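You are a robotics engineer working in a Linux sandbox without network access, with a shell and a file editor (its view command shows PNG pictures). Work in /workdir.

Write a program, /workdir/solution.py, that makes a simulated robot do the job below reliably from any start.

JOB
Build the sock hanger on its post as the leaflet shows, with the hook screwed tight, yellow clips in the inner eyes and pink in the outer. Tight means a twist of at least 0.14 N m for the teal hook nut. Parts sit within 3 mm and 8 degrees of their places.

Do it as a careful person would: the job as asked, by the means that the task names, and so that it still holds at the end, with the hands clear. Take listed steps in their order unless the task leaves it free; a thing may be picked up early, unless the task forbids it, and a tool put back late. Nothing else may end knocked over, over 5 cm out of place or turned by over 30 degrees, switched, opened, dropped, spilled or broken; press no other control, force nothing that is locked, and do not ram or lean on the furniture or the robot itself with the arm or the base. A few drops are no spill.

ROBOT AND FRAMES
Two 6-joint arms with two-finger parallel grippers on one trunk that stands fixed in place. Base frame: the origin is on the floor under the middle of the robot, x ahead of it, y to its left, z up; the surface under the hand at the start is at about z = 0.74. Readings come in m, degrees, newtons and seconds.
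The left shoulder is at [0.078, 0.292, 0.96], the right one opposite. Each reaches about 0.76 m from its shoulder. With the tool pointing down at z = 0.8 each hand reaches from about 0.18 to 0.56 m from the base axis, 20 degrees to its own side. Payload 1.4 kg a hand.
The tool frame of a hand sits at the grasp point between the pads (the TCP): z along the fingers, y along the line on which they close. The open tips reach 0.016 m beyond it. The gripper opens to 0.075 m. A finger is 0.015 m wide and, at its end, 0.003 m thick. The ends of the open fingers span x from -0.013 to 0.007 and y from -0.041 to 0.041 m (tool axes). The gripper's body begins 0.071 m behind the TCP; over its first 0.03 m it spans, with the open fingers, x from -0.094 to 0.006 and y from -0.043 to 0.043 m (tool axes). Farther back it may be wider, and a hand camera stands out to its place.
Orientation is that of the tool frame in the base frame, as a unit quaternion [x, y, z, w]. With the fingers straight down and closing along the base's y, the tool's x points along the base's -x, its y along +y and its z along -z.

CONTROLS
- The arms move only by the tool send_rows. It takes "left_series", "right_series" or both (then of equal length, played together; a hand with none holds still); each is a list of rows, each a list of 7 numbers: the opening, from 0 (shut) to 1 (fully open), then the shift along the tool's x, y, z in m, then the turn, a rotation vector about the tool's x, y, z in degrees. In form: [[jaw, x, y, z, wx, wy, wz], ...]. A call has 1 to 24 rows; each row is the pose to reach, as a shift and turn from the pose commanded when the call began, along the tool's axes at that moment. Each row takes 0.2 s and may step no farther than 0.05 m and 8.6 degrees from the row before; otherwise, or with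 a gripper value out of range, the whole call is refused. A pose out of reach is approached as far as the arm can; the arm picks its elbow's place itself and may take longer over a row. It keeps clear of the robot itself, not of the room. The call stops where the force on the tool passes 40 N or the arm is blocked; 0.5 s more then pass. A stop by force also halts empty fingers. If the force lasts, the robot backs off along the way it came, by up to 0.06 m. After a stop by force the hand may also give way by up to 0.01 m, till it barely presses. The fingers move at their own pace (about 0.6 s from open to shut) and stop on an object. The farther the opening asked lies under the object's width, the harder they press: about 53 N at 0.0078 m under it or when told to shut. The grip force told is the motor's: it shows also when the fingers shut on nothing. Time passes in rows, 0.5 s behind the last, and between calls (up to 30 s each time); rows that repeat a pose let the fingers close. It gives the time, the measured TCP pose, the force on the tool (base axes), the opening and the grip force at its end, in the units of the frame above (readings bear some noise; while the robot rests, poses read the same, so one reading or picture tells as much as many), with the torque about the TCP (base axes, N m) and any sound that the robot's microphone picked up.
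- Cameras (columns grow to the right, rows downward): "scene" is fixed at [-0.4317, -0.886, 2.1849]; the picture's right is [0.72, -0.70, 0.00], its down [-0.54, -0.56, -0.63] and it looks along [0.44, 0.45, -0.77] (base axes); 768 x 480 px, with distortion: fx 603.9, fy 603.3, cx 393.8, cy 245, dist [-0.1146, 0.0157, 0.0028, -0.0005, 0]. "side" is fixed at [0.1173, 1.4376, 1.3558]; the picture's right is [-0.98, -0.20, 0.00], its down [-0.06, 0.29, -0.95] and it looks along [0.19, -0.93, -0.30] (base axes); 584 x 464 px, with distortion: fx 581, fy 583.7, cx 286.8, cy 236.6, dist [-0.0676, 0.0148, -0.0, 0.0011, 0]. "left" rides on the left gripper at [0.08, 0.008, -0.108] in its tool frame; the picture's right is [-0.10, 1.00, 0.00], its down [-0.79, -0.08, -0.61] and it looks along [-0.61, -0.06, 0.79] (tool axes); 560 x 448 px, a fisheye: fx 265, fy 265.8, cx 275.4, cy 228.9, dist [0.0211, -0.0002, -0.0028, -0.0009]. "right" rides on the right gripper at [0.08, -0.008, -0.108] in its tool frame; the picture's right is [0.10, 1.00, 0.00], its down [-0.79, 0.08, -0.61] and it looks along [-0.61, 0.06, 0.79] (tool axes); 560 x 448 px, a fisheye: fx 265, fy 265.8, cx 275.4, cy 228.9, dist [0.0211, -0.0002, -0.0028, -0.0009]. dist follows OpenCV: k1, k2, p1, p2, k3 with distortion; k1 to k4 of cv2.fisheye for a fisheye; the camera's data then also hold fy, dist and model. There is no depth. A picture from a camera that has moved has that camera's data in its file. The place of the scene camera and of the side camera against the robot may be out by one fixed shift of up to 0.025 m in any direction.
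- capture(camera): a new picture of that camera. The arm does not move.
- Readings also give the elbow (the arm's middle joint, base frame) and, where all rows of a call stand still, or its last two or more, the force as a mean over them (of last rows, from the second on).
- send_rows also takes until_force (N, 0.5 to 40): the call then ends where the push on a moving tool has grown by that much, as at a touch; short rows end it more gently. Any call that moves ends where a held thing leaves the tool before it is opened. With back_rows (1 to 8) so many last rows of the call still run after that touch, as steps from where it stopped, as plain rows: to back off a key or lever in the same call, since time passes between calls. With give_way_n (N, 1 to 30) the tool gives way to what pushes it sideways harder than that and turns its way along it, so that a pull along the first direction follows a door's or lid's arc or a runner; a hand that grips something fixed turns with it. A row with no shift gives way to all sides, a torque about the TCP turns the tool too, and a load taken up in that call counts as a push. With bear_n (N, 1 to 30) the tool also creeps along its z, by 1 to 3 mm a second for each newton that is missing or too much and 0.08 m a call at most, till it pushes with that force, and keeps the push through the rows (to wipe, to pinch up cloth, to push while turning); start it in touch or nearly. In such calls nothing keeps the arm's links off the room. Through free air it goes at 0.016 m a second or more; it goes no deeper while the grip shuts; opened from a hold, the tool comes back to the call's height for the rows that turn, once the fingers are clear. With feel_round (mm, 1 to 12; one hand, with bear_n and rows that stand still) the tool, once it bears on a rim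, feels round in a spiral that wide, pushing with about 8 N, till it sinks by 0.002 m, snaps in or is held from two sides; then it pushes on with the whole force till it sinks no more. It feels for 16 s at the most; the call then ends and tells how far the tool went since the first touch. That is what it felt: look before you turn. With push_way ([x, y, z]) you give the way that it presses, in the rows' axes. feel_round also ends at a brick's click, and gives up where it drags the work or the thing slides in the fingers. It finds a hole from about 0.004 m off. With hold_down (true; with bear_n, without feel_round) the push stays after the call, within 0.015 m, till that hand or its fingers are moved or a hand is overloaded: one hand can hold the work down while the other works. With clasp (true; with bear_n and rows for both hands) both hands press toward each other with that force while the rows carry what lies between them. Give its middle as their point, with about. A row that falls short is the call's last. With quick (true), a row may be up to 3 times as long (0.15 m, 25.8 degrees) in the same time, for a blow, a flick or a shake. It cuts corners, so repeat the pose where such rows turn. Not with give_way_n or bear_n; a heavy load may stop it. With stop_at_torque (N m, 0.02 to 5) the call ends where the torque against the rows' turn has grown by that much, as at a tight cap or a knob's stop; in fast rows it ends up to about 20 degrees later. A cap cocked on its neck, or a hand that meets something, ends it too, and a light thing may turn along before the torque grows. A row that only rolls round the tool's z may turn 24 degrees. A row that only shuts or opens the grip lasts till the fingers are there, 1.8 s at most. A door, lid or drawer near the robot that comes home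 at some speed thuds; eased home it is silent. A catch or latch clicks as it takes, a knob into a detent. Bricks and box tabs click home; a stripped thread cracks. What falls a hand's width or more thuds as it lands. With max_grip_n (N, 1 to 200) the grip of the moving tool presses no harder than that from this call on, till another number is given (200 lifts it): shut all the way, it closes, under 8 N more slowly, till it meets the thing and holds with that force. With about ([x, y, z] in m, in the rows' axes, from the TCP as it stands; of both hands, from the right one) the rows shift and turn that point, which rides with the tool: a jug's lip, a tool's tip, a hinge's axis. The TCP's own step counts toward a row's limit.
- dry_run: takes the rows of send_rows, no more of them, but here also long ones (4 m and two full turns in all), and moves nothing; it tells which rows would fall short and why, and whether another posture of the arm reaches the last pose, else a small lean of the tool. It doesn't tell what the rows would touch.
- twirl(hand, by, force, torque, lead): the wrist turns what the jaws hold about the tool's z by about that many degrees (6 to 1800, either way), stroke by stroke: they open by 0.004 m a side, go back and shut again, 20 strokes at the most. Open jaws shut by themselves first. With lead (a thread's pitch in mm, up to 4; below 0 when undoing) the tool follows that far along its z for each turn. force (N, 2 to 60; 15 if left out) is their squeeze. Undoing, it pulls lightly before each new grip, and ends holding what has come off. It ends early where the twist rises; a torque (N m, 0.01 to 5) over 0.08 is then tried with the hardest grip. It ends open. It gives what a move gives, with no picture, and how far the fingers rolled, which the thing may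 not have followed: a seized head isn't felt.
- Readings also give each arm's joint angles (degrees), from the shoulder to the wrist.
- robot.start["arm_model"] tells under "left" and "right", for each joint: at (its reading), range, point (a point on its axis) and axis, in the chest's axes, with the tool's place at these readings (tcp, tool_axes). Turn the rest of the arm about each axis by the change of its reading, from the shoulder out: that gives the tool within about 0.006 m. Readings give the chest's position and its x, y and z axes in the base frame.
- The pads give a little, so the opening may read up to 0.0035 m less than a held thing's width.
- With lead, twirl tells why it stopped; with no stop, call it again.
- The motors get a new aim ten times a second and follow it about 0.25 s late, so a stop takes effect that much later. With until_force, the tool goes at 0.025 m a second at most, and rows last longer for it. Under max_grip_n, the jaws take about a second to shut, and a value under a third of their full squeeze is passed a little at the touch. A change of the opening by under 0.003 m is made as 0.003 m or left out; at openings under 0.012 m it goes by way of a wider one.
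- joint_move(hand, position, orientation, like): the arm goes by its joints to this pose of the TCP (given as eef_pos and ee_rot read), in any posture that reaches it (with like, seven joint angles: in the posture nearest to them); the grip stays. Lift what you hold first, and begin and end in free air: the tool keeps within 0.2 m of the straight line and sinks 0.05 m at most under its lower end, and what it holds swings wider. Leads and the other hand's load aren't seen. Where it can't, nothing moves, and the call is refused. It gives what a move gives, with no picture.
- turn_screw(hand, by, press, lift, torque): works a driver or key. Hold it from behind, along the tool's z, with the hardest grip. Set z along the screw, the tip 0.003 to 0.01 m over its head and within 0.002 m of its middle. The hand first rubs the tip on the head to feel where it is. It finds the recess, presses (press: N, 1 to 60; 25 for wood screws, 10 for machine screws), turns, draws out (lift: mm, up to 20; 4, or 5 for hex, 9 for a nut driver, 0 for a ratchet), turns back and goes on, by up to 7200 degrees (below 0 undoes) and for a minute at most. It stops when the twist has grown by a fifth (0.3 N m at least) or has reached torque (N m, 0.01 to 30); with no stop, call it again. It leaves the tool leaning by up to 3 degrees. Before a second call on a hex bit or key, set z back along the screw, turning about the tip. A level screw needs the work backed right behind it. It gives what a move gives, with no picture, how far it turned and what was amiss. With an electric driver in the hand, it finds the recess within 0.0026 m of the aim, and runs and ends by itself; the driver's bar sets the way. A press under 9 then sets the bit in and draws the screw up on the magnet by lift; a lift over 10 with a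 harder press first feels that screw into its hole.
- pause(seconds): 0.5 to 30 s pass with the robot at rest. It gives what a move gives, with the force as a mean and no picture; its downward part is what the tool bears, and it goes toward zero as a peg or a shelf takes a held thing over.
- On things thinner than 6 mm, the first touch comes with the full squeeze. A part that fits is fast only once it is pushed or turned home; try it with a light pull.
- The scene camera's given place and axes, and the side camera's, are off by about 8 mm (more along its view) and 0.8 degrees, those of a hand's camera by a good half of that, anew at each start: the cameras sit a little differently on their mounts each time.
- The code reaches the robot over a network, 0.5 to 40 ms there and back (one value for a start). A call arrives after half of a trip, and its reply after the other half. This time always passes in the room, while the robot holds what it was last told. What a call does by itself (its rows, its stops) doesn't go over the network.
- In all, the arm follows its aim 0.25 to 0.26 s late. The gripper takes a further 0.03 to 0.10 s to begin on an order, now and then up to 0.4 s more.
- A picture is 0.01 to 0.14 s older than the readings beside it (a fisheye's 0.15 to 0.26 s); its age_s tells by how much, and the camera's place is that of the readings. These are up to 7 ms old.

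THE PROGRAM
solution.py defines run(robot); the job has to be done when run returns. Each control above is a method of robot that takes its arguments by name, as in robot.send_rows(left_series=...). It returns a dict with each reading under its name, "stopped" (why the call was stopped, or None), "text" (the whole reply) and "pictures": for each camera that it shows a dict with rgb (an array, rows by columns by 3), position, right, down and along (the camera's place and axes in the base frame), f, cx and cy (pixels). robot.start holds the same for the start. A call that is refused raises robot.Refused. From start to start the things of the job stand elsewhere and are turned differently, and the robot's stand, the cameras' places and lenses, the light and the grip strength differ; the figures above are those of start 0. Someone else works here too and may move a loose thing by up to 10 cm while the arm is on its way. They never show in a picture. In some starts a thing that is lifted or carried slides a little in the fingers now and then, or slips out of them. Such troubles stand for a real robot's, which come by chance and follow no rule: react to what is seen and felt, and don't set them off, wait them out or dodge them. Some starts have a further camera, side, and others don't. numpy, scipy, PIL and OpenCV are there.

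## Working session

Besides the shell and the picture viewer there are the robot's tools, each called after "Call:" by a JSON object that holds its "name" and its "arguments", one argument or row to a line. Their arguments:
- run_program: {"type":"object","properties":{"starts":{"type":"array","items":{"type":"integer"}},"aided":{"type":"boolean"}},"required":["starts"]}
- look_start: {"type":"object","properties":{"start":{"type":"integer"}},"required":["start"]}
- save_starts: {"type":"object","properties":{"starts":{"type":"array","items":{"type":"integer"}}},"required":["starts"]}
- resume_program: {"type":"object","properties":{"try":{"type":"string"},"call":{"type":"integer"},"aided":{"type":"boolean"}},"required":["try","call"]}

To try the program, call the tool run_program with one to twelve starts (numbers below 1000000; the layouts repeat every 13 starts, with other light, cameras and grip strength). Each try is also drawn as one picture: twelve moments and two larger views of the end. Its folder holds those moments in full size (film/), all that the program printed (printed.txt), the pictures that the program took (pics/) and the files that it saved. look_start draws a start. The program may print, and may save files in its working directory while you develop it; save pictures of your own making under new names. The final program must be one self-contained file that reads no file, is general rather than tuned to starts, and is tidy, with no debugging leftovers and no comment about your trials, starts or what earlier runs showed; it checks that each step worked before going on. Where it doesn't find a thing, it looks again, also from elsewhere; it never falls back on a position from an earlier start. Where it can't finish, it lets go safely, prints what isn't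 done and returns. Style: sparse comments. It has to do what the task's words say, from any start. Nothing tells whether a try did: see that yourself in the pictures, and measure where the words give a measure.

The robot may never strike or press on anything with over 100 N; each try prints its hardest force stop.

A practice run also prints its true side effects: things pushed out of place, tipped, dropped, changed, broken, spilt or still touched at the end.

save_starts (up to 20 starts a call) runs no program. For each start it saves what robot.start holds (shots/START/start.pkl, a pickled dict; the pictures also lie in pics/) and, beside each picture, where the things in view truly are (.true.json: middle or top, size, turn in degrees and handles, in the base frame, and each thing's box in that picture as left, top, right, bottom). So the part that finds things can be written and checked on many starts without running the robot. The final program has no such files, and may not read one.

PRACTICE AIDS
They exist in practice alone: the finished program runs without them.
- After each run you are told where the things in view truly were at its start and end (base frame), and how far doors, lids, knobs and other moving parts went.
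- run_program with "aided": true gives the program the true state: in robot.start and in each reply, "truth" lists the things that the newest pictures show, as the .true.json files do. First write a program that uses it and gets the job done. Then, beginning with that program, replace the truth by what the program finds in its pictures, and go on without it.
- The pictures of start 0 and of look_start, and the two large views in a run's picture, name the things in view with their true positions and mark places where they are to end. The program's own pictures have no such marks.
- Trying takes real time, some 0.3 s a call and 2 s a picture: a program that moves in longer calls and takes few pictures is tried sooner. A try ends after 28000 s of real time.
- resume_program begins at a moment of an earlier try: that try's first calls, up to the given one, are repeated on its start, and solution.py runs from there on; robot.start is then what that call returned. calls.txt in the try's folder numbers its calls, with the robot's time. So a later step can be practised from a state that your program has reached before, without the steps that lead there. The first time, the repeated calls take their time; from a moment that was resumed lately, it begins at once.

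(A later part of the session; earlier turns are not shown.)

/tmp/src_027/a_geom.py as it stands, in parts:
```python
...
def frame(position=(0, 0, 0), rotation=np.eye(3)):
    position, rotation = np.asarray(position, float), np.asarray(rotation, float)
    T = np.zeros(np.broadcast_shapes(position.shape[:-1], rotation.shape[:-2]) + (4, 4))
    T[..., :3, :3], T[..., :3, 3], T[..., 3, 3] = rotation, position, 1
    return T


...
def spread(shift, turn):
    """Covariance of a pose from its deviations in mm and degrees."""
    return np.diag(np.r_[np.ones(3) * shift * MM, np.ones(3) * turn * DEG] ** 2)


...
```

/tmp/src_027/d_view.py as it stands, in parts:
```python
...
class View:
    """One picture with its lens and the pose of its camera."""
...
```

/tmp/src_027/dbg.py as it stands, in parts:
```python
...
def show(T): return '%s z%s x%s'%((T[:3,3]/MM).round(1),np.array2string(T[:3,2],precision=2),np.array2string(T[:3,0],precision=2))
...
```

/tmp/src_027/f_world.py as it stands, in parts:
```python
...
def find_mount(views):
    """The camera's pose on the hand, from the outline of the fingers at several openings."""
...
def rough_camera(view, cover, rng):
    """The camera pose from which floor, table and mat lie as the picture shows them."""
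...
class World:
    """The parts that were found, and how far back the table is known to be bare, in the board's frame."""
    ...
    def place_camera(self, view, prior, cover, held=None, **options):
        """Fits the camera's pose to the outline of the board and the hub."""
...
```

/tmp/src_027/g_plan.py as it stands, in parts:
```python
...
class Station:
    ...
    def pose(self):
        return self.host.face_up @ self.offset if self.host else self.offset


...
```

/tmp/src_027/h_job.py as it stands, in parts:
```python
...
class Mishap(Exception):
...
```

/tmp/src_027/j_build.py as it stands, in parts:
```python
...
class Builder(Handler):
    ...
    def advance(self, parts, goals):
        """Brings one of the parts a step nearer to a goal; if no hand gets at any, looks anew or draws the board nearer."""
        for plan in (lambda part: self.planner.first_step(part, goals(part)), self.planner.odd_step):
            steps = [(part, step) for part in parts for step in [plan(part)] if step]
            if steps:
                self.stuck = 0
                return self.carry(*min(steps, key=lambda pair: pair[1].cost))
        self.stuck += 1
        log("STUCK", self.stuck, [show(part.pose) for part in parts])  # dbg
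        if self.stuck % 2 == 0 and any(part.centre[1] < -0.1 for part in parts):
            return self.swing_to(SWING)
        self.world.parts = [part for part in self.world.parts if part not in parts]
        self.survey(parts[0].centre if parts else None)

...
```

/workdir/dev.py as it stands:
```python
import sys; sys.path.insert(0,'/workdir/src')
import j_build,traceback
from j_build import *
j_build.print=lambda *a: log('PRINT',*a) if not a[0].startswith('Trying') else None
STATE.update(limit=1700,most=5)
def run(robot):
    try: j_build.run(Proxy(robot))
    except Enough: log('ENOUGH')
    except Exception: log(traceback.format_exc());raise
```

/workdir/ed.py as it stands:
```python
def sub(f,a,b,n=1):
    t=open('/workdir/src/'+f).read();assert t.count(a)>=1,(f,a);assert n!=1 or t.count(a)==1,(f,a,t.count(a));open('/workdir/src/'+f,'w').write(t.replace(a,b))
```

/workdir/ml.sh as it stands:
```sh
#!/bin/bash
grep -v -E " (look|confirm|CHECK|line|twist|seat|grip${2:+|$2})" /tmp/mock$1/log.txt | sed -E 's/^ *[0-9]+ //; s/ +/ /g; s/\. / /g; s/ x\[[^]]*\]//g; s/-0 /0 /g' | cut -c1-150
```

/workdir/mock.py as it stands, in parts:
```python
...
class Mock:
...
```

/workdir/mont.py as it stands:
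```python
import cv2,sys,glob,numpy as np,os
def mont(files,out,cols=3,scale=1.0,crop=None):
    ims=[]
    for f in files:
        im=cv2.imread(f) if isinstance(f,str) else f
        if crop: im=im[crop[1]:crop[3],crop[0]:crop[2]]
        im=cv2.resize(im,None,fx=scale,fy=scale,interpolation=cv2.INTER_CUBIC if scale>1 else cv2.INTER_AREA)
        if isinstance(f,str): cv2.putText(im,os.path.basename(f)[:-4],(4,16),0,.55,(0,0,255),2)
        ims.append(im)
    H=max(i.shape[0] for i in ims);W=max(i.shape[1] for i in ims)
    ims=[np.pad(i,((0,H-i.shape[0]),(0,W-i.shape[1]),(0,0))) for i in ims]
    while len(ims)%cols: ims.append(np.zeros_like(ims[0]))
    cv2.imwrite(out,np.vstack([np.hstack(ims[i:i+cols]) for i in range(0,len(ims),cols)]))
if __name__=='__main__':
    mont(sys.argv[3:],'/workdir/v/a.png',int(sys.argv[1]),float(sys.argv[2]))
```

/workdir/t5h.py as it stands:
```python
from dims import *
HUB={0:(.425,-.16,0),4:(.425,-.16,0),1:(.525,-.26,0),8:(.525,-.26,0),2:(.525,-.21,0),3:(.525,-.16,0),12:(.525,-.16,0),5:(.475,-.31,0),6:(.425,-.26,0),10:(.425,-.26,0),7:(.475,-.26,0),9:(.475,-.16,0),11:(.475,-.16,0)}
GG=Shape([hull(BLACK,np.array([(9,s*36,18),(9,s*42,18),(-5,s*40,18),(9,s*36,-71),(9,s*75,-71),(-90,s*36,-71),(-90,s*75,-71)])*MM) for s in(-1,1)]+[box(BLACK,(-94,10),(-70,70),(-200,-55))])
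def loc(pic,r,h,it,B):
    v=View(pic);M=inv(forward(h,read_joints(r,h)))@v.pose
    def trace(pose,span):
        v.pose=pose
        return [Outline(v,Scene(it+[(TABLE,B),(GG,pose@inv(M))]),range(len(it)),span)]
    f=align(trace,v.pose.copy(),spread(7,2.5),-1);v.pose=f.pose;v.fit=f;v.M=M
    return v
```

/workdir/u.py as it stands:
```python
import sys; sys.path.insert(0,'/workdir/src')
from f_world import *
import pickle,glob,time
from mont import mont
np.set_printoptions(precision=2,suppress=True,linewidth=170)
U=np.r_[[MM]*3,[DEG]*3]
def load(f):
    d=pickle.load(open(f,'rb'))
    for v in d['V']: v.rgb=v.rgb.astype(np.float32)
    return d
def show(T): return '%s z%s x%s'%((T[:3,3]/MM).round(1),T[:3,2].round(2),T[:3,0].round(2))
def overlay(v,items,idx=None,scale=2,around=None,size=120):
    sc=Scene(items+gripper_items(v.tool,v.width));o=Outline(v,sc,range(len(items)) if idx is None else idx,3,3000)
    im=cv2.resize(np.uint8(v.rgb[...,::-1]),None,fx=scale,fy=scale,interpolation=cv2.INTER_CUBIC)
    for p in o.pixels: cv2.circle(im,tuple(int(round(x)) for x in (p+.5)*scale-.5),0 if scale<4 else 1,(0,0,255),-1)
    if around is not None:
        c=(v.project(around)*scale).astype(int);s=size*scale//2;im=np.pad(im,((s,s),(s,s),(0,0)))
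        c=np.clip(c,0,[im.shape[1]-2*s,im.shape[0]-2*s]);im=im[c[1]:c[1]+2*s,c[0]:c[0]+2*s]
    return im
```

```bash
cd /workdir; grep -n -i -B2 -A12 "TROUBLE" mock.py | head -90; grep -E "STEP|MISHAP|SLID|STUCK|FOUND" /tmp/mock10/log.txt | cut -c1-170 | tail -32; grep MOCK /tmp/m10.out | grep -v hit | head -20
```

```text
61-            T=T0@frame(r[1:4],rot(np.radians(r[4:])));g=gap(T,last);last=T
62-            if np.linalg.norm(g[:3])>.05 or np.linalg.norm(g[3:])>8.6*DEG: raise Refused('step')
63:        if TROUBLE and s.held[h] is not None and s.tool(h)[2,3]>.85 and len(rows)>8 and not(s.held[h][0][0] is NUT and s.w[h]<.01):
64-            u=s.rng.random()
65-            if u<.06: print('MOCK slide');s.held[h]=(s.held[h][0],nudged(s.held[h][1],np.r_[s.rng.normal(0,.002),0,.003,0,s.rng.normal(0,.15),0]))
66-            elif u<.1:
67-                p=s.held[h][0];s.held[h]=None;s.w[h]=0;s.scatter(p);print('MOCK drop',p[0].name,(p[1][:3,3]/MM).round());return s.reply('left the tool')
68:        if TROUBLE and s.held[h] is None and s.t>110 and s.rng.random()<.02:
69-            c=[p for p in s.parts if np.hypot(*p[1][:2,3])>.15 and .05<np.linalg.norm((p[1]-s.tool(h))[:3,3])<.2]
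70-            if c: s.scatter(c[0]);print('MOCK moved',c[0][0].name,(c[0][1][:3,3]/MM).round())
71-        for r in rows:
72-            T=T0@frame(r[1:4],rot(np.radians(r[4:])));c=inverse(h,T);s.t+=.2
73-            if slack(c)<-2.5*DEG: print('MOCK limit',h,(c/DEG).round())
74-            q0=s.q[h];lag=FRICTION_LAG+s.rng.normal(0,.06*DEG,6);s.q[h]=np.clip(q0,c-lag,c+lag);s.cmd[h]=T;s.jaws(h,r[0]*.075)
75-            tool=s.tool(h);p=s.held[h] and s.held[h][0]
76-            if p:
77-                N=tool@s.held[h][1]
78-                if p[0] is NUT and s.w[h]<.01 and np.hypot(*N[:2,3])<.005 and N[2,3]<.844: s.turned-=gap(N,p[1])[5]/DEG;s.twist=.07+max(0,s.turned-1620)*.008
79-                p[1]=N
80-            pts=np.concatenate([apply(F,sh.edges[::3,0]) for sh,F in gripper_items(tool,s.w[h])[:2]]+([apply(p[1],p[0].skin)] if p else []))
--
82-            if d<-.0012 and not(p and (p[0] is NUT and np.hypot(*p[1][:2,3])<.005 or p[0] in CLIPS and p[1][2,2]>.97 and apart(p[0],p[0].stows,frame(np.r_[p[1][:2,3],.817])).min()<.003)): print('MOCK hit %.1f'%(d/MM),h,(tool[:3,3]/MM).round(),p and p[0].name);s.worst=min(s.worst,d)
83-        s.t+=.5;return s.reply(stopped)
84:STEP=1;TROUBLE=int(os.environ.get('TROUBLE',0))
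85-if __name__=='__main__':
86-    D='/tmp/mock'+sys.argv[1];os.system('rm -rf '+D);os.makedirs(D);os.chdir(D);t=time.time();m=Mock(int(sys.argv[1]))
87-    runpy.run_path(sys.argv[2] if len(sys.argv)>2 else '/workdir/solution.py')['run'](m)
88-    print('mock: sim %.0f s, %d calls, real %.0f s'%(m.t,m.calls,time.time()-t))
  32 c36 t58 FOUND yellow clip [ -94.6 -312.7  816.6] z[-0.02  0.02  1.  ] x[ 0.25  0.97 -0.01] 0.75 100
  33 c36 t58 FOUND yellow clip [  15.2 -258.9  817. ] z[0.   0.01 1.  ] x[-0.05  1.   -0.01] 1.00 235
  33 c36 t58 FOUND yellow clip [  15.5 -367.3  816.7] z[ 0.01 -0.    1.  ] x[0.05 1.   0.  ] 1.00 186
  34 c36 t58 FOUND pink clip [ -95.  -367.3  816.8] z[-0.01  0.01  1.  ] x[ 0.04  1.   -0.01] 1.00 85
  35 c36 t58 FOUND pink clip [  15.  -204.9  817.3] z[ 0.01 -0.    1.  ] x[0.01 1.   0.  ] 1.00 199
  36 c36 t58 FOUND pink clip [  15.2 -313.   816.9] z[0.01 0.01 1.  ] x[-0.08  1.   -0.01] 1.00 195
  74 c109 t204 STEP hanger arm [-134.8  313.2  759. ] z[0.   0.01 1.  ] x[ 1. -0. -0.] right at [-108.  313.  771.] tilt 20 head -0 c6.1 [ 14.2  14.2 817. ] z[0. 0. 1.] x
  84 c128 t224 STEP hanger arm [-134.8  198.7  759.1] z[0.   0.01 1.  ] x[ 1.  0. -0.] right at [-108.  199.  771.] tilt 20 head 0 c6.1 [ 14.2 -14.2 817. ] z[0. 0. 1.] x[
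  93 c148 t244 STEP hanger arm [-134.8  255.9  759. ] z[-0.  0.  1.] x[1. 0. 0.] right at [-48. 256. 771.] tilt 0 head 0 c7.2 [-14.2  14.2 817. ] z[0. 0. 1.] x[-0.71  0.7
 103 c168 t266 STEP hanger arm [-134.9  370.3  759.1] z[ 0.   -0.01  1.  ] x[ 1. -0. -0.] right at [-111.  370.  774.] tilt 10 head 180 c9.5 [-14.2 -14.2 817. ] z[0. 0. 1
 108 c181 t283 SLID [-0.5 -0.   3.2 -0.2 -6.2  0.1] [np.float64(13.0), np.float64(1.7)]
 116 c195 t296 STEP clamp disc [ 64.9 235.2 757. ] z[ 0. -0.  1.] x[ 1.    0.07 -0.  ] right at [ 64. 236. 774.] tilt 20 head -41 c7.6 [  0.   0. 827.] z[0. 0. 1.] x[1. 0
 117 c198 t300 MISHAP the clamp disc is not where it was
 122 c209 t319 FOUND clamp disc [ 81.2 282.8 748.9] z[0. 0. 1.] x[ 0.99 -0.11 -0.  ] 1.00 306
 171 c301 t511 STEP clamp disc [ 81.1 282.8 749. ] z[-0. -0.  1.] x[ 0.99 -0.11  0.  ] right at [ 80. 282. 768.] tilt 20 head 39 c9.5 [  0.   0. 827.] z[0. 0. 1.] x[1. 0.
 182 c329 t542 STEP hook nut [-29.2 456.2 754.6] z[-0.52 -0.85 -0.02] x[-0.85  0.52 -0.01] right at [-37. 444. 763.] tilt 41 head 59 c7.5 [  0.    0.  841.4] z[0. 0. 1.] 
 212 c471 t770 STEP yellow clip [ -94.9 -204.6  817.3] z[ 0. -0.  1.] x[0.04 1.   0.  ] right at [ -93. -206.  838.] tilt 0 head -32 c6.6 [-52.9 -52.6 827. ] z[-0. -0.  1
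 225 c496 t799 STEP yellow clip [  15.2 -258.9  817. ] z[0.   0.01 1.  ] x[-0.05  1.   -0.01] right at [  14. -260.  838.] tilt 0 head -132 c6.7 [ 52.7 -52.9 827.1] z[ 0.
 237 c520 t826 STEP yellow clip [ -94.6 -312.6  817. ] z[-0.02  0.01  1.  ] x[ 0.22  0.98 -0.01] right at [ -93. -313.  838.] tilt 1 head -28 c6.7 [ 52.7  53.  827.2] z[ 
 238 c522 t829 MISHAP the yellow clip is not where it was
 244 c532 t846 STEP yellow clip [ -94.4 -312.7  817. ] z[-0.02  0.09  1.  ] x[-0.02  1.   -0.09] right at [ -94. -313.  838.] tilt 5 head -74 c6.8 [ 52.7  53.  827.3] z[ 
 247 c541 t855 MISHAP the yellow clip is askew in the fingers
 248 c543 t857 SLID [ -2.6  -0.7  -0.2   4.2 -21.3  -1.2] [np.float64(8.5)]
 261 c570 t896 STEP yellow clip [ -95.  -313.1  817. ] z[ 0.01 -0.    1.  ] x[-0.16 -0.99 -0.  ] right at [ -93. -313.  837.] tilt 0 head -9 c6.7 [ 52.7  53.  827.2] z[ 0
 271 c593 t920 STEP yellow clip [  15.4 -367.2  817. ] z[0. 0. 1.] x[ 0.04  1.   -0.  ] right at [  17. -364.  837.] tilt 10 head 73 c7.2 [-52.9  52.7 827.2] z[0.01 0.01 
 286 c624 t963 STEP pink clip [  15.  -204.9  817.3] z[ 0.01 -0.    1.  ] x[0.01 1.   0.  ] right at [  14. -207.  838.] tilt 1 head -121 c6.6 [-95.2 -95.  827.1] z[-0.  
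 297 c649 t996 STEP pink clip [ -95.  -367.3  817. ] z[-0.01  0.01  1.  ] x[ 0.05  1.   -0.01] right at [ -94. -365.  837.] tilt 1 head 57 c6.7 [-95.3  95.1 827. ] z[0.01
 309 c671 t1019 STEP pink clip [  15.1 -313.   817. ] z[0.01 0.01 1.  ] x[-0.08  1.   -0.01] right at [  16. -311.  837.] tilt 1 head 65 c6.9 [ 95.2 -95.5 827. ] z[-0. -0
 321 c695 t1043 STUCK 1 []
 377 c791 t1237 STUCK 2 []
 434 c889 t1434 STUCK 3 []
 490 c984 t1626 STUCK 4 []
MOCK moved clamp disc [ 81. 283. 749.]
MOCK slide
MOCK moved hook nut [-29. 456. 754.]
MOCK slide
```

```bash
cd /workdir; sed -n 1,30p mock.py | cut -c1-220; python3 - <<'E'
import sys; sys.path.insert(0,'/workdir/src')
from j_build import *
import mock
m=mock.Mock(10)
for p in m.parts: print(p[0].name,show(p[1]))
E
```

```text
"""Own crude stand-in for the robot: kinematics with errors, flat rendering, attach/drop. For catching code errors only."""
import sys,os,pickle,time,runpy;sys.path.insert(0,'/workdir/src')
from f_world import *
from t5h import HUB as HUBS
class Refused(Exception): pass
def kinds(): return {k.name:k for k in [ARM,DISC,NUT]+CLIPS}
def nominal():
    P=[['hanger arm',frame(np.array([-135,199+57*k,759])*MM)] for k in range(4)]+[['clamp disc',frame(np.array([65,235,757])*MM)],['hook nut',frame([.05,.39,.749])@spin(EZ,1.)@NUT.rests[0]]]
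    return P+[[CLIPS[(i+k)%2].name,frame(np.array([x,y,DECK])*MM)@spin(EZ,math.pi/2)] for i,x in enumerate(RACKS) for k,y in enumerate(RACK_HOLES)]
class Mock:
    Refused=Refused
    def __init__(s,n,parts=None):
        s.rng=r=np.random.default_rng(n);st=pickle.load(open(f'/workdir/shots/{n%13}/start.pkl','rb'));s.pic0=st['pictures'];s.B=frame(HUBS[n%13]);s.t=0;s.calls=0
        f=f'/workdir/layouts/{n%13}.pkl';K=kinds()
        s.parts=[[K[a],T] for a,T in (parts or (pickle.load(open(f,'rb')) if os.path.exists(f) else nominal()))]
        s.q={h:read_joints(st,h) for h in HANDS};s.cmd={h:forward(h,s.q[h]) for h in HANDS};s.w={h:.075 for h in HANDS};s.held={h:None for h in HANDS}
        s.off={h:r.normal(0,2*DEG,6)*[.5,.5,1,1,1,1] for h in HANDS};s.M0={h:inv(s.cmd[h])@View(st['pictures'][h]).pose for h in HANDS}
        s.M={h:nudged(s.M0[h],r.multivariate_normal(np.zeros(6),spread(3,.25))) for h in HANDS};s.worst=0;s.turned=0;s.twist=0
        s.start=s.reply();s.start['pictures']={h:s.shot(h) for h in HANDS}
    def tool(s,h): return inv(s.B)@forward(h,s.q[h]+s.off[h])
    def reply(s,stopped=None):
        d=dict(t=s.t,stopped=stopped,text='')
        for h in HANDS:
            q=s.q[h]*([-1,1,1,1,-1,-1] if h=='left' else 1)+[0,0,0,0,math.pi/2,0];T=forward(h,s.q[h])
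            d.update({h+'_joint angles':np.insert(q/DEG,2,0).round(1),h+'_eef_pos':T[:3,3].round(4),h+'_width':s.w[h],h+'_contact_force':[0,0,0],h+'_mean force':[0,0,0],h+'_torque':[0,0,s.twist],h+'_grip_force':50*(s.hel
        return d
    def shot(s,h):
        p=dict(s.pic0[h]);v=View(p);v.mount=s.M[h];v.width=s.w[h];v.pose=s.tool(h)@v.mount
        d,c,_=v.render(FIXED+[(k.shape,T) for k,T in s.parts],STEP)
        p['rgb']=np.clip(cv2.GaussianBlur(PAINT[c]*(d>0)[...,None],(0,0),.6*STEP)+s.rng.normal(0,1.5,c.shape+(3,)),0,255).astype(np.uint8)
hanger arm [-134.8  370.3  759. ] z[ 0.   -0.01  1.  ] x[ 1.  0. -0.]
hanger arm [-134.7  255.9  758.9] z[ 0. -0.  1.] x[ 1.  0. -0.]
hanger arm [-134.7  313.2  758.7] z[-0.    0.01  1.  ] x[ 1. -0.  0.]
hanger arm [-134.8  198.7  759. ] z[0. 0. 1.] x[ 1.  0. -0.]
clamp disc [ 65.1 235.2 756.8] z[ 0.   -0.01  1.  ] x[ 1.   -0.05 -0.  ]
hook nut [-29.3 456.3 753.8] z[-0.52 -0.86 -0.  ] x[-0.86  0.52 -0.01]
yellow clip [  15.2 -258.9  817. ] z[0.   0.01 1.  ] x[-0.05  1.   -0.01]
yellow clip [ -94.9 -204.6  817.4] z[ 0.01 -0.    1.  ] x[0.11 0.99 0.  ]
yellow clip [  15.6 -367.2  816.5] z[0.01 0.   1.  ] x[ 0.05  1.   -0.  ]
yellow clip [ -95.4 -314.6  817.6] z[0.15 0.41 0.9 ] x[ 0.99 -0.12 -0.11]
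pink clip [  15.3 -312.9  816.7] z[0.01 0.01 1.  ] x[-0.08  1.   -0.01]
pink clip [  15.1 -204.9  817.2] z[ 0.01 -0.    1.  ] x[0.01 1.   0.  ]
pink clip [ -95.  -367.2  816.6] z[-0.    0.01  1.  ] x[ 0.08  1.   -0.01]
```

```bash
cd /workdir; python3 - <<'E'
from ed import sub
sub('j_build.py','''        if self.stuck % 2 == 0 and''','''        if self.stuck > 6:
            raise Mishap("a part is lost or out of reach")
        if self.stuck % 2 == 0 and''')
E
cp dev.py solution.py
```

```text
(no output)
```

Call:
{"name": "run_program", "arguments": {
  "starts": [159,163,164,168],
  "aided": true
}}

```text
start 159: the program ran to its end; ended at 1472 s after 886 calls; force stops 0; side effects: none; picture: runs/028_start159/film.png
truly, at the start (base frame, m): teal hanger arm middle [0.45, 0.21, 0.764], turned 0.0 degrees; yellow sock clip middle [0.451, -0.363, 0.757], turned 149.0 degrees; pink sock clip middle [0.43, -0.419, 0.794], turned -90.0 degrees; teal hanger arm middle [0.45, 0.153, 0.764], turned 0.0 degrees; yellow sock clip middle [0.43, -0.473, 0.794], turned -90.0 degrees; pink sock clip middle [0.456, -0.523, 0.757], turned 167.0 degrees; teal hanger arm middle [0.45, 0.096, 0.764], turned 0.0 degrees; yellow sock clip middle [0.54, -0.419, 0.794], turned -90.0 degrees; pink sock clip middle [0.565, -0.342, 0.757], turned -15.0 degrees; teal hanger arm middle [0.45, 0.039, 0.764], turned 0.0 degrees; yellow sock clip middle [0.54, -0.527, 0.794], turned -90.0 degrees; pink sock clip middle [0.54, -0.473, 0.794], turned -90.0 degrees; white clamp disc middle [0.59, 0.075, 0.761], turned -90.0 degrees; teal hook nut middle [0.628, 0.169, 0.759], turned -55.0 degrees; brown work board middle [0.505, -0.16, 0.778], turned -90.0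 degrees; hanger hub middle [0.525, -0.16, 0.82], turned -90.0 degrees
truly, at the end (base frame, m): teal hanger arm middle [0.469, -0.103, 0.822], turned 134.0 degrees; yellow sock clip middle [0.472, -0.107, 0.804], turned 76.0 degrees; pink sock clip middle [0.429, -0.255, 0.804], turned -123.0 degrees; teal hanger arm middle [0.468, -0.216, 0.822], turned -135.0 degrees; yellow sock clip middle [0.472, -0.213, 0.804], turned -52.0 degrees; pink sock clip middle [0.622, -0.066, 0.804], turned 171.0 degrees; teal hanger arm middle [0.582, -0.105, 0.822], turned 45.0 degrees; yellow sock clip middle [0.577, -0.213, 0.804], turned -148.0 degrees; pink sock clip middle [0.431, -0.064, 0.804], turned 55.0 degrees; teal hanger arm middle [0.581, -0.217, 0.822], turned -45.0 degrees; yellow sock clip middle [0.579, -0.108, 0.804], turned -50.0 degrees; pink sock clip middle [0.62, -0.256, 0.804], turned -163.0 degrees; white clamp disc middle [0.525, -0.159, 0.831], turned -110.0 degrees; teal hook nut middle [0.525, -0.16, 0.875], turned -28.0 degrees

start 163: the program ran to its end; ended at 865 s after 571 calls; force stops 0; side effects: none; picture: runs/028_start163/film.png
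truly, at the start (base frame, m): teal hanger arm middle [0.4, 0.11, 0.764], turned 0.0 degrees; yellow sock clip middle [0.38, -0.465, 0.794], turned -90.0 degrees; pink sock clip middle [0.38, -0.519, 0.794], turned -90.0 degrees; teal hanger arm middle [0.4, 0.053, 0.764], turned 0.0 degrees; yellow sock clip middle [0.38, -0.573, 0.794], turned -90.0 degrees; pink sock clip middle [0.38, -0.627, 0.794], turned -90.0 degrees; teal hanger arm middle [0.4, -0.004, 0.764], turned 0.0 degrees; yellow sock clip middle [0.49, -0.519, 0.794], turned -90.0 degrees; pink sock clip middle [0.49, -0.465, 0.794], turned -90.0 degrees; teal hanger arm middle [0.4, -0.061, 0.764], turned 0.0 degrees; yellow sock clip middle [0.49, -0.627, 0.794], turned -90.0 degrees; pink sock clip middle [0.49, -0.573, 0.794], turned -90.0 degrees; white clamp disc middle [0.54, -0.025, 0.761], turned -90.0 degrees; teal hook nut middle [0.513, 0.127, 0.759], turned -33.0 degrees; hanger hub middle [0.475, -0.26, 0.82], turned -90.0 degrees; brown work board middle [0.455, -0.26, 0.778], turned -90.0 degrees
truly, at the end (base frame, m): teal hanger arm middle [0.417, -0.315, 0.822], turned -136.0 degrees; yellow sock clip middle [0.423, -0.205, 0.804], turned 6.0 degrees; pink sock clip middle [0.383, -0.161, 0.804], turned 65.0 degrees; teal hanger arm middle [0.42, -0.202, 0.822], turned 133.0 degrees; yellow sock clip middle [0.42, -0.312, 0.804], turned -62.0 degrees; pink sock clip middle [0.377, -0.353, 0.804], turned 179.0 degrees; teal hanger arm middle [0.53, -0.318, 0.822], turned -46.0 degrees; yellow sock clip middle [0.526, -0.314, 0.804], turned 78.0 degrees; pink sock clip middle [0.568, -0.356, 0.804], turned -112.0 degrees; teal hanger arm middle [0.532, -0.205, 0.822],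 turned 44.0 degrees; yellow sock clip middle [0.528, -0.208, 0.804], turned -12.0 degrees; pink sock clip middle [0.571, -0.167, 0.804], turned -89.0 degrees; white clamp disc middle [0.474, -0.26, 0.831], turned -134.0 degrees; teal hook nut middle [0.475, -0.26, 0.875], turned 162.0 degrees; hanger hub middle [0.475, -0.26, 0.82], turned -92.0 degrees; brown work board middle [0.455, -0.26, 0.778], turned -90.0 degrees

start 164: the program ran to its end; ended at 1263 s after 842 calls; force stops 0; side effects: none; picture: runs/028_start164/film.png
truly, at the start (base frame, m): teal hanger arm middle [0.45, 0.11, 0.764], turned 0.0 degrees; yellow sock clip middle [0.43, -0.465, 0.794], turned -90.0 degrees; pink sock clip middle [0.455, -0.513, 0.757], turned 151.0 degrees; teal hanger arm middle [0.45, 0.053, 0.764], turned 0.0 degrees; yellow sock clip middle [0.43, -0.573, 0.794], turned -90.0 degrees; pink sock clip middle [0.43, -0.627, 0.794], turned -90.0 degrees; teal hanger arm middle [0.45, -0.004, 0.764], turned 0.0 degrees; yellow sock clip middle [0.576, -0.541, 0.757], turned 55.0 degrees; pink sock clip middle [0.54, -0.465, 0.794], turned -90.0 degrees; teal hanger arm middle [0.45, -0.061, 0.764], turned 0.0 degrees; yellow sock clip middle [0.54, -0.627, 0.794], turned -90.0 degrees; pink sock clip middle [0.54, -0.573, 0.794], turned -90.0 degrees; white clamp disc middle [0.59, -0.025, 0.761], turned -90.0 degrees; teal hook nut middle [0.491, 0.168, 0.751], turned -87.0 degrees; hanger hub middle [0.525, -0.26, 0.82], turned -90.0 degrees; brown work board middle [0.505, -0.26, 0.778], turned -90.0 degrees
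truly, at the end (base frame, m): teal hanger arm middle [0.467, -0.316, 0.822], turned -135.0 degrees; yellow sock clip middle [0.472, -0.207, 0.804], turned -46.0 degrees; pink sock clip middle [0.429, -0.165, 0.804], turned -132.0 degrees; teal hanger arm middle [0.468, -0.203, 0.822], turned 135.0 degrees; yellow sock clip middle [0.471, -0.313, 0.804], turned -57.0 degrees; pink sock clip middle [0.428, -0.356, 0.804], turned 138.0 degrees; teal hanger arm middle [0.581, -0.204, 0.822], turned 45.0 degrees; yellow sock clip middle [0.577, -0.313, 0.804], turned 23.0 degrees; pink sock clip middle [0.62, -0.355, 0.804], turned -134.0 degrees; teal hanger arm middle [0.581, -0.316, 0.822], turned -45.0 degrees; yellow sock clip middle [0.578, -0.208, 0.804], turned -24.0 degrees; pink sock clip middle [0.62, -0.164, 0.804], turned -80.0 degrees; white clamp disc middle [0.524, -0.259, 0.831], turned -114.0 degrees; teal hook nut middle [0.524, -0.26, 0.875], turned -164.0 degrees; hanger hub middle [0.524, -0.26, 0.82], turned -91.0 degrees; brown work board middle [0.505, -0.26, 0.778], turned -90.0 degrees

start 168: the program ran to its end; ended at 30 s after 26 calls; force stops 0; side effects: none; picture: runs/028_start168/film.png
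truly, at the start (base frame, m): teal hanger arm middle [0.45, 0.21, 0.764], turned 0.0 degrees; yellow sock clip middle [0.43, -0.365, 0.794], turned -90.0 degrees; pink sock clip middle [0.43, -0.419, 0.794], turned -90.0 degrees; teal hanger arm middle [0.45, 0.153, 0.764], turned 0.0 degrees; yellow sock clip middle [0.43, -0.473, 0.794], turned -90.0 degrees; pink sock clip middle [0.43, -0.527, 0.794], turned -90.0 degrees; teal hanger arm middle [0.45, 0.096, 0.764], turned 0.0 degrees; yellow sock clip middle [0.54, -0.419, 0.794], turned -90.0 degrees; pink sock clip middle [0.54, -0.365, 0.794], turned -90.0 degrees; teal hanger arm middle [0.45, 0.039, 0.764], turned 0.0 degrees; yellow sock clip middle [0.54, -0.527, 0.794], turned -90.0 degrees; pink sock clip middle [0.54, -0.473, 0.794], turned -90.0 degrees; white clamp disc middle [0.59, 0.075, 0.761], turned -90.0 degrees; teal hook nut middle [0.59, 0.268, 0.756], turned 129.0 degrees; brown work board middle [0.505, -0.16, 0.778], turned -90.0 degrees; hanger hub middle [0.525, -0.16, 0.82], turned -90.0 degrees
truly, at the end (base frame, m): teal hanger arm middle [0.45, 0.21, 0.764], turned 0.0 degrees; yellow sock clip middle [0.43, -0.365, 0.794], turned -90.0 degrees; pink sock clip middle [0.43, -0.419, 0.794], turned -90.0 degrees; teal hanger arm middle [0.45, 0.153, 0.764], turned 0.0 degrees; yellow sock clip middle [0.43, -0.473, 0.794], turned -90.0 degrees; pink sock clip middle [0.43, -0.527, 0.794], turned -90.0 degrees; teal hanger arm middle [0.45, 0.096, 0.764], turned 0.0 degrees; yellow sock clip middle [0.54, -0.419, 0.794], turned -90.0 degrees; pink sock clip middle [0.54, -0.365, 0.794], turned -90.0 degrees; teal hanger arm middle [0.45, 0.039, 0.764], turned 0.0 degrees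; yellow sock clip middle [0.54, -0.527, 0.794], turned -90.0 degrees; pink sock clip middle [0.54, -0.473, 0.794], turned -90.0 degrees; white clamp disc middle [0.59, 0.075, 0.761], turned -90.0 degrees; teal hook nut middle [0.59, 0.268, 0.756], turned 129.0 degrees
```

```bash
cd /workdir; cat runs/028_start168/log.txt | cut -c1-200; for s in 159 163 164; do echo == $s; grep -E "MISHAP|SLID|BOARD|STOPPED|STUCK|PRESSING|PRINT|SOUND" runs/028_start$s/log.txt | sed -E 's/^ *[0-9]+ //; s/ +/ /g; s/np.float64//g' | cut -c1-150; done; ls runs/028_start168/pics
```

```text
  30 c9 t10 board [np.float64(0.23), np.float64(0.23), np.float64(0.24), np.float64(0.15), np.float64(0.23), np.float64(0.19), np.float64(0.22), np.float64(0.22), np.float64(0.21), np.float64(0.2), np
  45 c16 t17 board [np.float64(0.14), np.float64(0.13), np.float64(0.15), np.float64(0.12), np.float64(0.15), np.float64(0.13), np.float64(0.16), np.float64(0.15), np.float64(0.18), np.float64(0.16), 
  59 c23 t23 board [np.float64(0.23), np.float64(0.2), np.float64(0.19), np.float64(0.15), np.float64(0.22), np.float64(0.32), np.float64(0.22), np.float64(0.3), np.float64(0.2), np.float64(0.31), np.
  59 c23 t23 PRINT Stopped: the work board was not found.
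  69 c26 t30 PRINT Not done: 4 hanger arm(s) not in place; 1 clamp disc(s) not in place; 1 hook nut(s) not in place; 4 yellow clip(s) not in place; 4 pink clip(s) not in place; hook not tight.
== 159
c53 t125 SLID [-1.2 0.1 0.8 0.1 -7.4 -0.2] [(8.0), (8.0), (10.9)]
c57 t128 SLID [ 1.2 -0.1 -0.8 -0.1 7.4 0.2] [(11.1), (7.3), (8.5), (11.0)]
c94 t199 MISHAP the hand was held up
c138 t304 SLID [ 0.6 -0.1 1.5 -0.3 2.8 -0.3] [(4.8), (4.2)]
c140 t306 SLID [-0.6 0.1 -1.5 0.3 -2.8 0.3] [(6.1), (3.0)]
c143 t309 SLID [ 1.2 0.1 -0.3 -0.3 -0.3 -0.4] [(5.8), (4.9)]
c168 t360 STOPPED stopped in row 5 (right hand): the held thing left the tool; the commanded pose is now the measured one
c169 t360 MISHAP the hand was held up
c197 t424 MISHAP the hand was held up
c221 t472 SLID [-1.7 1. 0.5 1. 0.1 4.6] [(9.5), (11.3), (6.6)]
c313 t594 MISHAP the hand was stopped: None
c332 t632 MISHAP the hand was held up
c365 t685 SLID [ 1.5 0. -0.1 -0. 8. -0. ] [(4.2), (1.5)]
c400 t739 SLID [-0.4 0.2 1.2 -0.4 -0.7 -0. ] [(4.0), (3.7)]
c404 t742 SLID [ 0.4 -0.2 -1.2 0.4 0.7 0. ] [(4.8), (4.7), (6.6)]
c499 t881 SLID [ 1.3 -0.1 -0.2 -3.5 1.1 2.6] [(7.5), (9.5), (6.6)]
c746 t1284 SLID [ 2.4 -0.6 4.2 1.1 0.3 -0.6] [(7.3)]
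c749 t1287 SLID [-2.4 0.6 -4.2 -1.1 -0.3 0.6] [(15.2), (2.1)]
c786 t1338 BOARD MOVED [ 0. 0. -2.] 0.0
c788 t1339 BOARD MOVED [0. 0. 2.] 0.0
c856 t1423 SLID [ 3.1 -0.1 3.9 -0.4 -0.4 0.3] [(15.5), (10.1)]
c858 t1425 SLID [-3.1 0.1 -3.9 0.4 0.4 -0.3] [(8.4), (1.5)]
c886 t1472 PRINT The sock hanger is built.
== 163
c159 t237 BOARD MOVED [ 0. 0. -2.] 0.0
c161 t238 BOARD MOVED [0. 0. 2.] 0.0
c181 t266 SLID [ 1.8 0.1 0.8 0. -0.2 -0. ] [(6.0), (5.9)]
c571 t865 PRINT The sock hanger is built.
== 164
c72 t146 MISHAP the hand was held up
c93 t187 MISHAP the hand was held up
c288 t463 STOPPED stopped in row 5 (left hand): the held thing left the tool; the commanded pose is now the measured one
c289 t464 MISHAP the hand was held up
c326 t521 MISHAP the hand was held up
c356 t573 BOARD MOVED [ 0. 0. -2.] 0.0
c358 t574 BOARD MOVED [0. 0. 2.] 0.0
c406 t646 SLID [-14. -1.8 -1.4 -0.7 -0.7 10.2] [(22.0)]
c554 t920 SLID [-0.1 0.1 1.4 -0.1 -0.8 -0. ] [(6.4), (2.3)]
c569 t936 SLID [ 0.1 -0.1 -1.4 0.1 0.8 0. ] [(5.4), (5.0), (6.4)]
c602 t973 BOARD MOVED [ 0. 0. -4.] 0.0
c603 t973 line 46 [4.7 4.9 6.5] [ 1. -0.8] PRESSING
c604 t974 BOARD MOVED [0. 0. 4.] 0.0
c783 t1190 line 46 [ 2.4 0.7 11.6] [-0.5 -1.2] PRESSING
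c842 t1263 PRINT The sock hanger is built.
000_left.json
000_left.png
000_right.json
000_right.png
000_scene.json
000_scene.png
000_side.json
000_side.png
006_right.json
006_right.png
008_right.json
008_right.png
010_right.json
010_right.png
014_right.json
014_right.png
016_right.json
016_right.png
018_right.json
018_right.png
022_right.json
022_right.png
024_right.json
024_right.png
026_right.json
026_right.png
```

```bash
cd /workdir; python3 - <<'E'
from u import *
ims=[cv2.imread('runs/028_start168/pics/%s.png'%n) for n in ('010_right','018_right','026_right','000_left')]
mont(ims,'v/a.png',2,1)
E
sed 's/np.float64//g' runs/028_start168/log.txt | head -3
```

```text
  30 c9 t10 board [(0.23), (0.23), (0.24), (0.15), (0.23), (0.19), (0.22), (0.22), (0.21), (0.2), (0.16), (0.2), (0.19), (0.21), (0.21), (0.19), (0.22)] 56
  45 c16 t17 board [(0.14), (0.13), (0.15), (0.12), (0.15), (0.13), (0.16), (0.15), (0.18), (0.16), (0.14), (0.15), (0.12), (0.15), (0.11), (0.18), (0.15)] 33
  59 c23 t23 board [(0.23), (0.2), (0.19), (0.15), (0.22), (0.32), (0.22), (0.3), (0.2), (0.31), (0.17), (0.32), (0.18), (0.33), (0.17), (0.29), (0.2)] 52
```

View /workdir/v/a.png

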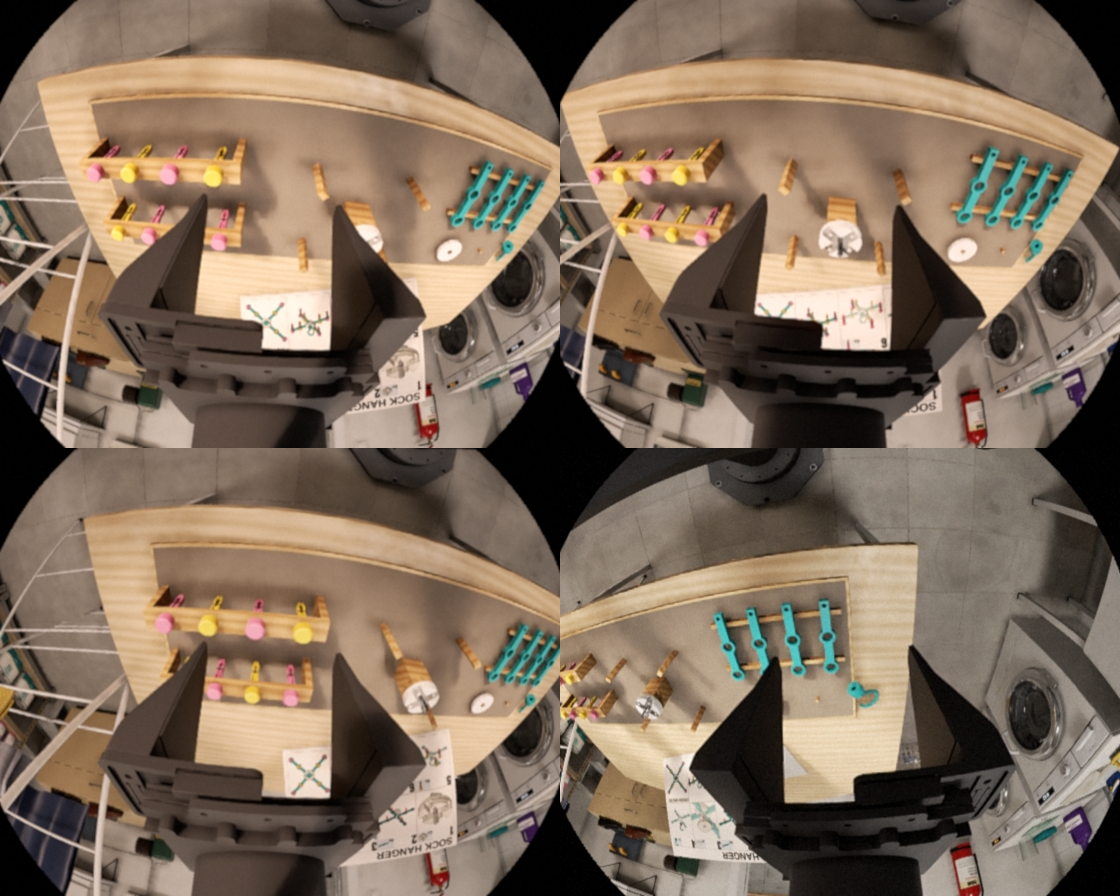

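```bash
cd /workdir; cat u.py; cat runs/028_start168/pics/010_right.json | tr -d ' \n' | cut -c1-600; echo; grep -l rough_camera t*.py; ls shots
```

```text
import sys; sys.path.insert(0,'/workdir/src')
from f_world import *
import pickle,glob,time
from mont import mont
np.set_printoptions(precision=2,suppress=True,linewidth=170)
U=np.r_[[MM]*3,[DEG]*3]
def load(f):
    d=pickle.load(open(f,'rb'))
    for v in d['V']: v.rgb=v.rgb.astype(np.float32)
    return d
def show(T): return '%s z%s x%s'%((T[:3,3]/MM).round(1),T[:3,2].round(2),T[:3,0].round(2))
def overlay(v,items,idx=None,scale=2,around=None,size=120):
    sc=Scene(items+gripper_items(v.tool,v.width));o=Outline(v,sc,range(len(items)) if idx is None else idx,3,3000)
    im=cv2.resize(np.uint8(v.rgb[...,::-1]),None,fx=scale,fy=scale,interpolation=cv2.INTER_CUBIC)
    for p in o.pixels: cv2.circle(im,tuple(int(round(x)) for x in (p+.5)*scale-.5),0 if scale<4 else 1,(0,0,255),-1)
    if around is not None:
        c=(v.project(around)*scale).astype(int);s=size*scale//2;im=np.pad(im,((s,s),(s,s),(0,0)))
        c=np.clip(c,0,[im.shape[1]-2*s,im.shape[0]-2*s]);im=im[c[1]:c[1]+2*s,c[0]:c[0]+2*s]
    return im
{"position":[0.2706,-0.3076,1.0695],"right":[-0.1008,0.9949,-0.0041],"down":[0.7284,0.0766,0.6809],"along":[0.6777,0.0657,-0.7324],"f":265.0,"cx":275.4,"cy":228.9,"fy":265.8,"dist":[0.0211,-0.0002,-0.0028,-0.0009],"model":"fisheye","age_s":0.223}

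0
1
10
100
1002
11
12
13
15
2
28
3
4
41
5
5000
6
7
77777
8
9
```

```bash
cd /workdir; cat > t68.py <<'E'
"""wake stage offline on saved pictures: t68.py RUN"""
from u import *
from j_build import *
import json,f_world
def pic(f):
    p=json.load(open(f[:-4]+'.json'));p['rgb']=cv2.imread(f)[...,::-1].copy();return p
def wake_views(R,hand,k):
    fs=[f for f in sorted(glob.glob(R+'/pics/*_%s.png'%hand)) if not f.split('/')[-1].startswith('000')][3*k:3*k+3]
    V=[View(pic(f)) for f in fs]
    M=frame([.08,-.008 if hand=='right' else .008,-.108],Rotation.from_matrix(np.column_stack([[.1*(1 if hand=='right' else -1),1,0],[-.79,.08*(1 if hand=='right' else -1),-.61],[-.61,.06*(1 if hand=='right' else -1),.79]])).as_matrix())
    P=V[-1].pose.copy()
    for v,w in zip(V,(.012,.04,.075)): v.mount=M;v.width=w
    f=find_mount(V);v=V[-1];v.mount=f.pose;v.pose=inv(frame([.48,-.2,0]))@P@inv(M)@f.pose
    return v,f
if __name__=='__main__':
  R=glob.glob('runs/'+sys.argv[1])[0];ims=[]
  for k in range(2):
    v,f=wake_views(R,'right',k);print('mount',f.share,f.count)
    W=World();r=rough_camera(v,spread((70,90,15),(5,5,7)),W.rng);print(show(r));v.pose=r;ims.append(overlay(v,FIXED,scale=1))
    fit=W.place_camera(v,r,spread(12,2.5));print(fit.share,fit.count);v.pose=fit.pose;ims.append(overlay(v,FIXED,scale=1))
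    print(v.rgb[130,280],v.rgb[80,280],v.rgb[30,280])
  mont(ims,'v/a.png',2,1)
E
python3 t68.py 028_start168
```

```text
mount 0.9653465346534653 390
[-246.1 -187.1 1066.9] z[ 0.68  0.07 -0.73] x[-0.09  1.    0.01]
0.7586206896551724 572
[178. 148. 122.] [222. 187. 145.] [92. 76. 61.]
mount 0.9876543209876543 400
[-246.8  -40.7 1083.6] z[ 0.66  0.05 -0.75] x[-0.08  1.   -0.01]
0.7971188475390156 664
[150. 122. 100.] [211. 178. 144.] [93. 75. 63.]
```

View /workdir/v/a.png

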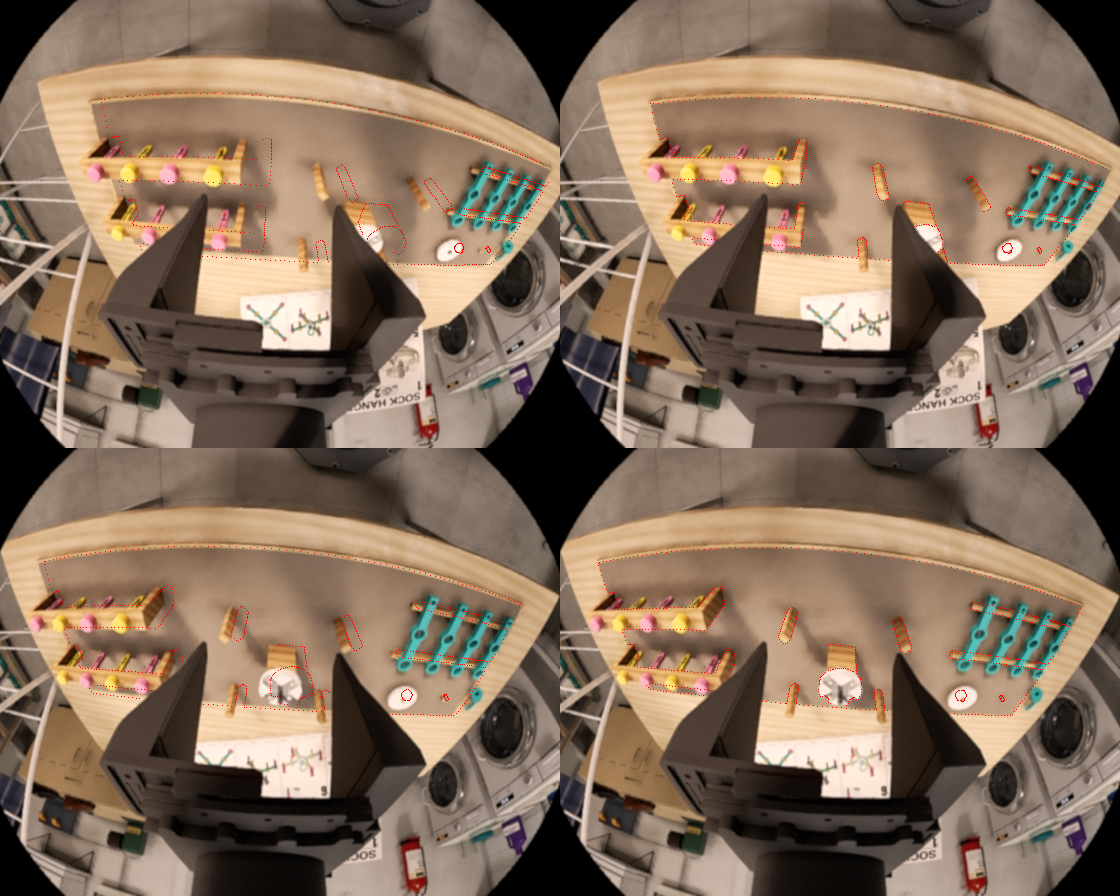

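Call:
{"name": "save_starts", "arguments": {
  "starts": [168]
}}

```text
shots/168: start.pkl, pics/000_scene.true.json, pics/000_right.true.json, pics/000_left.true.json, pics/000_side.true.json
```

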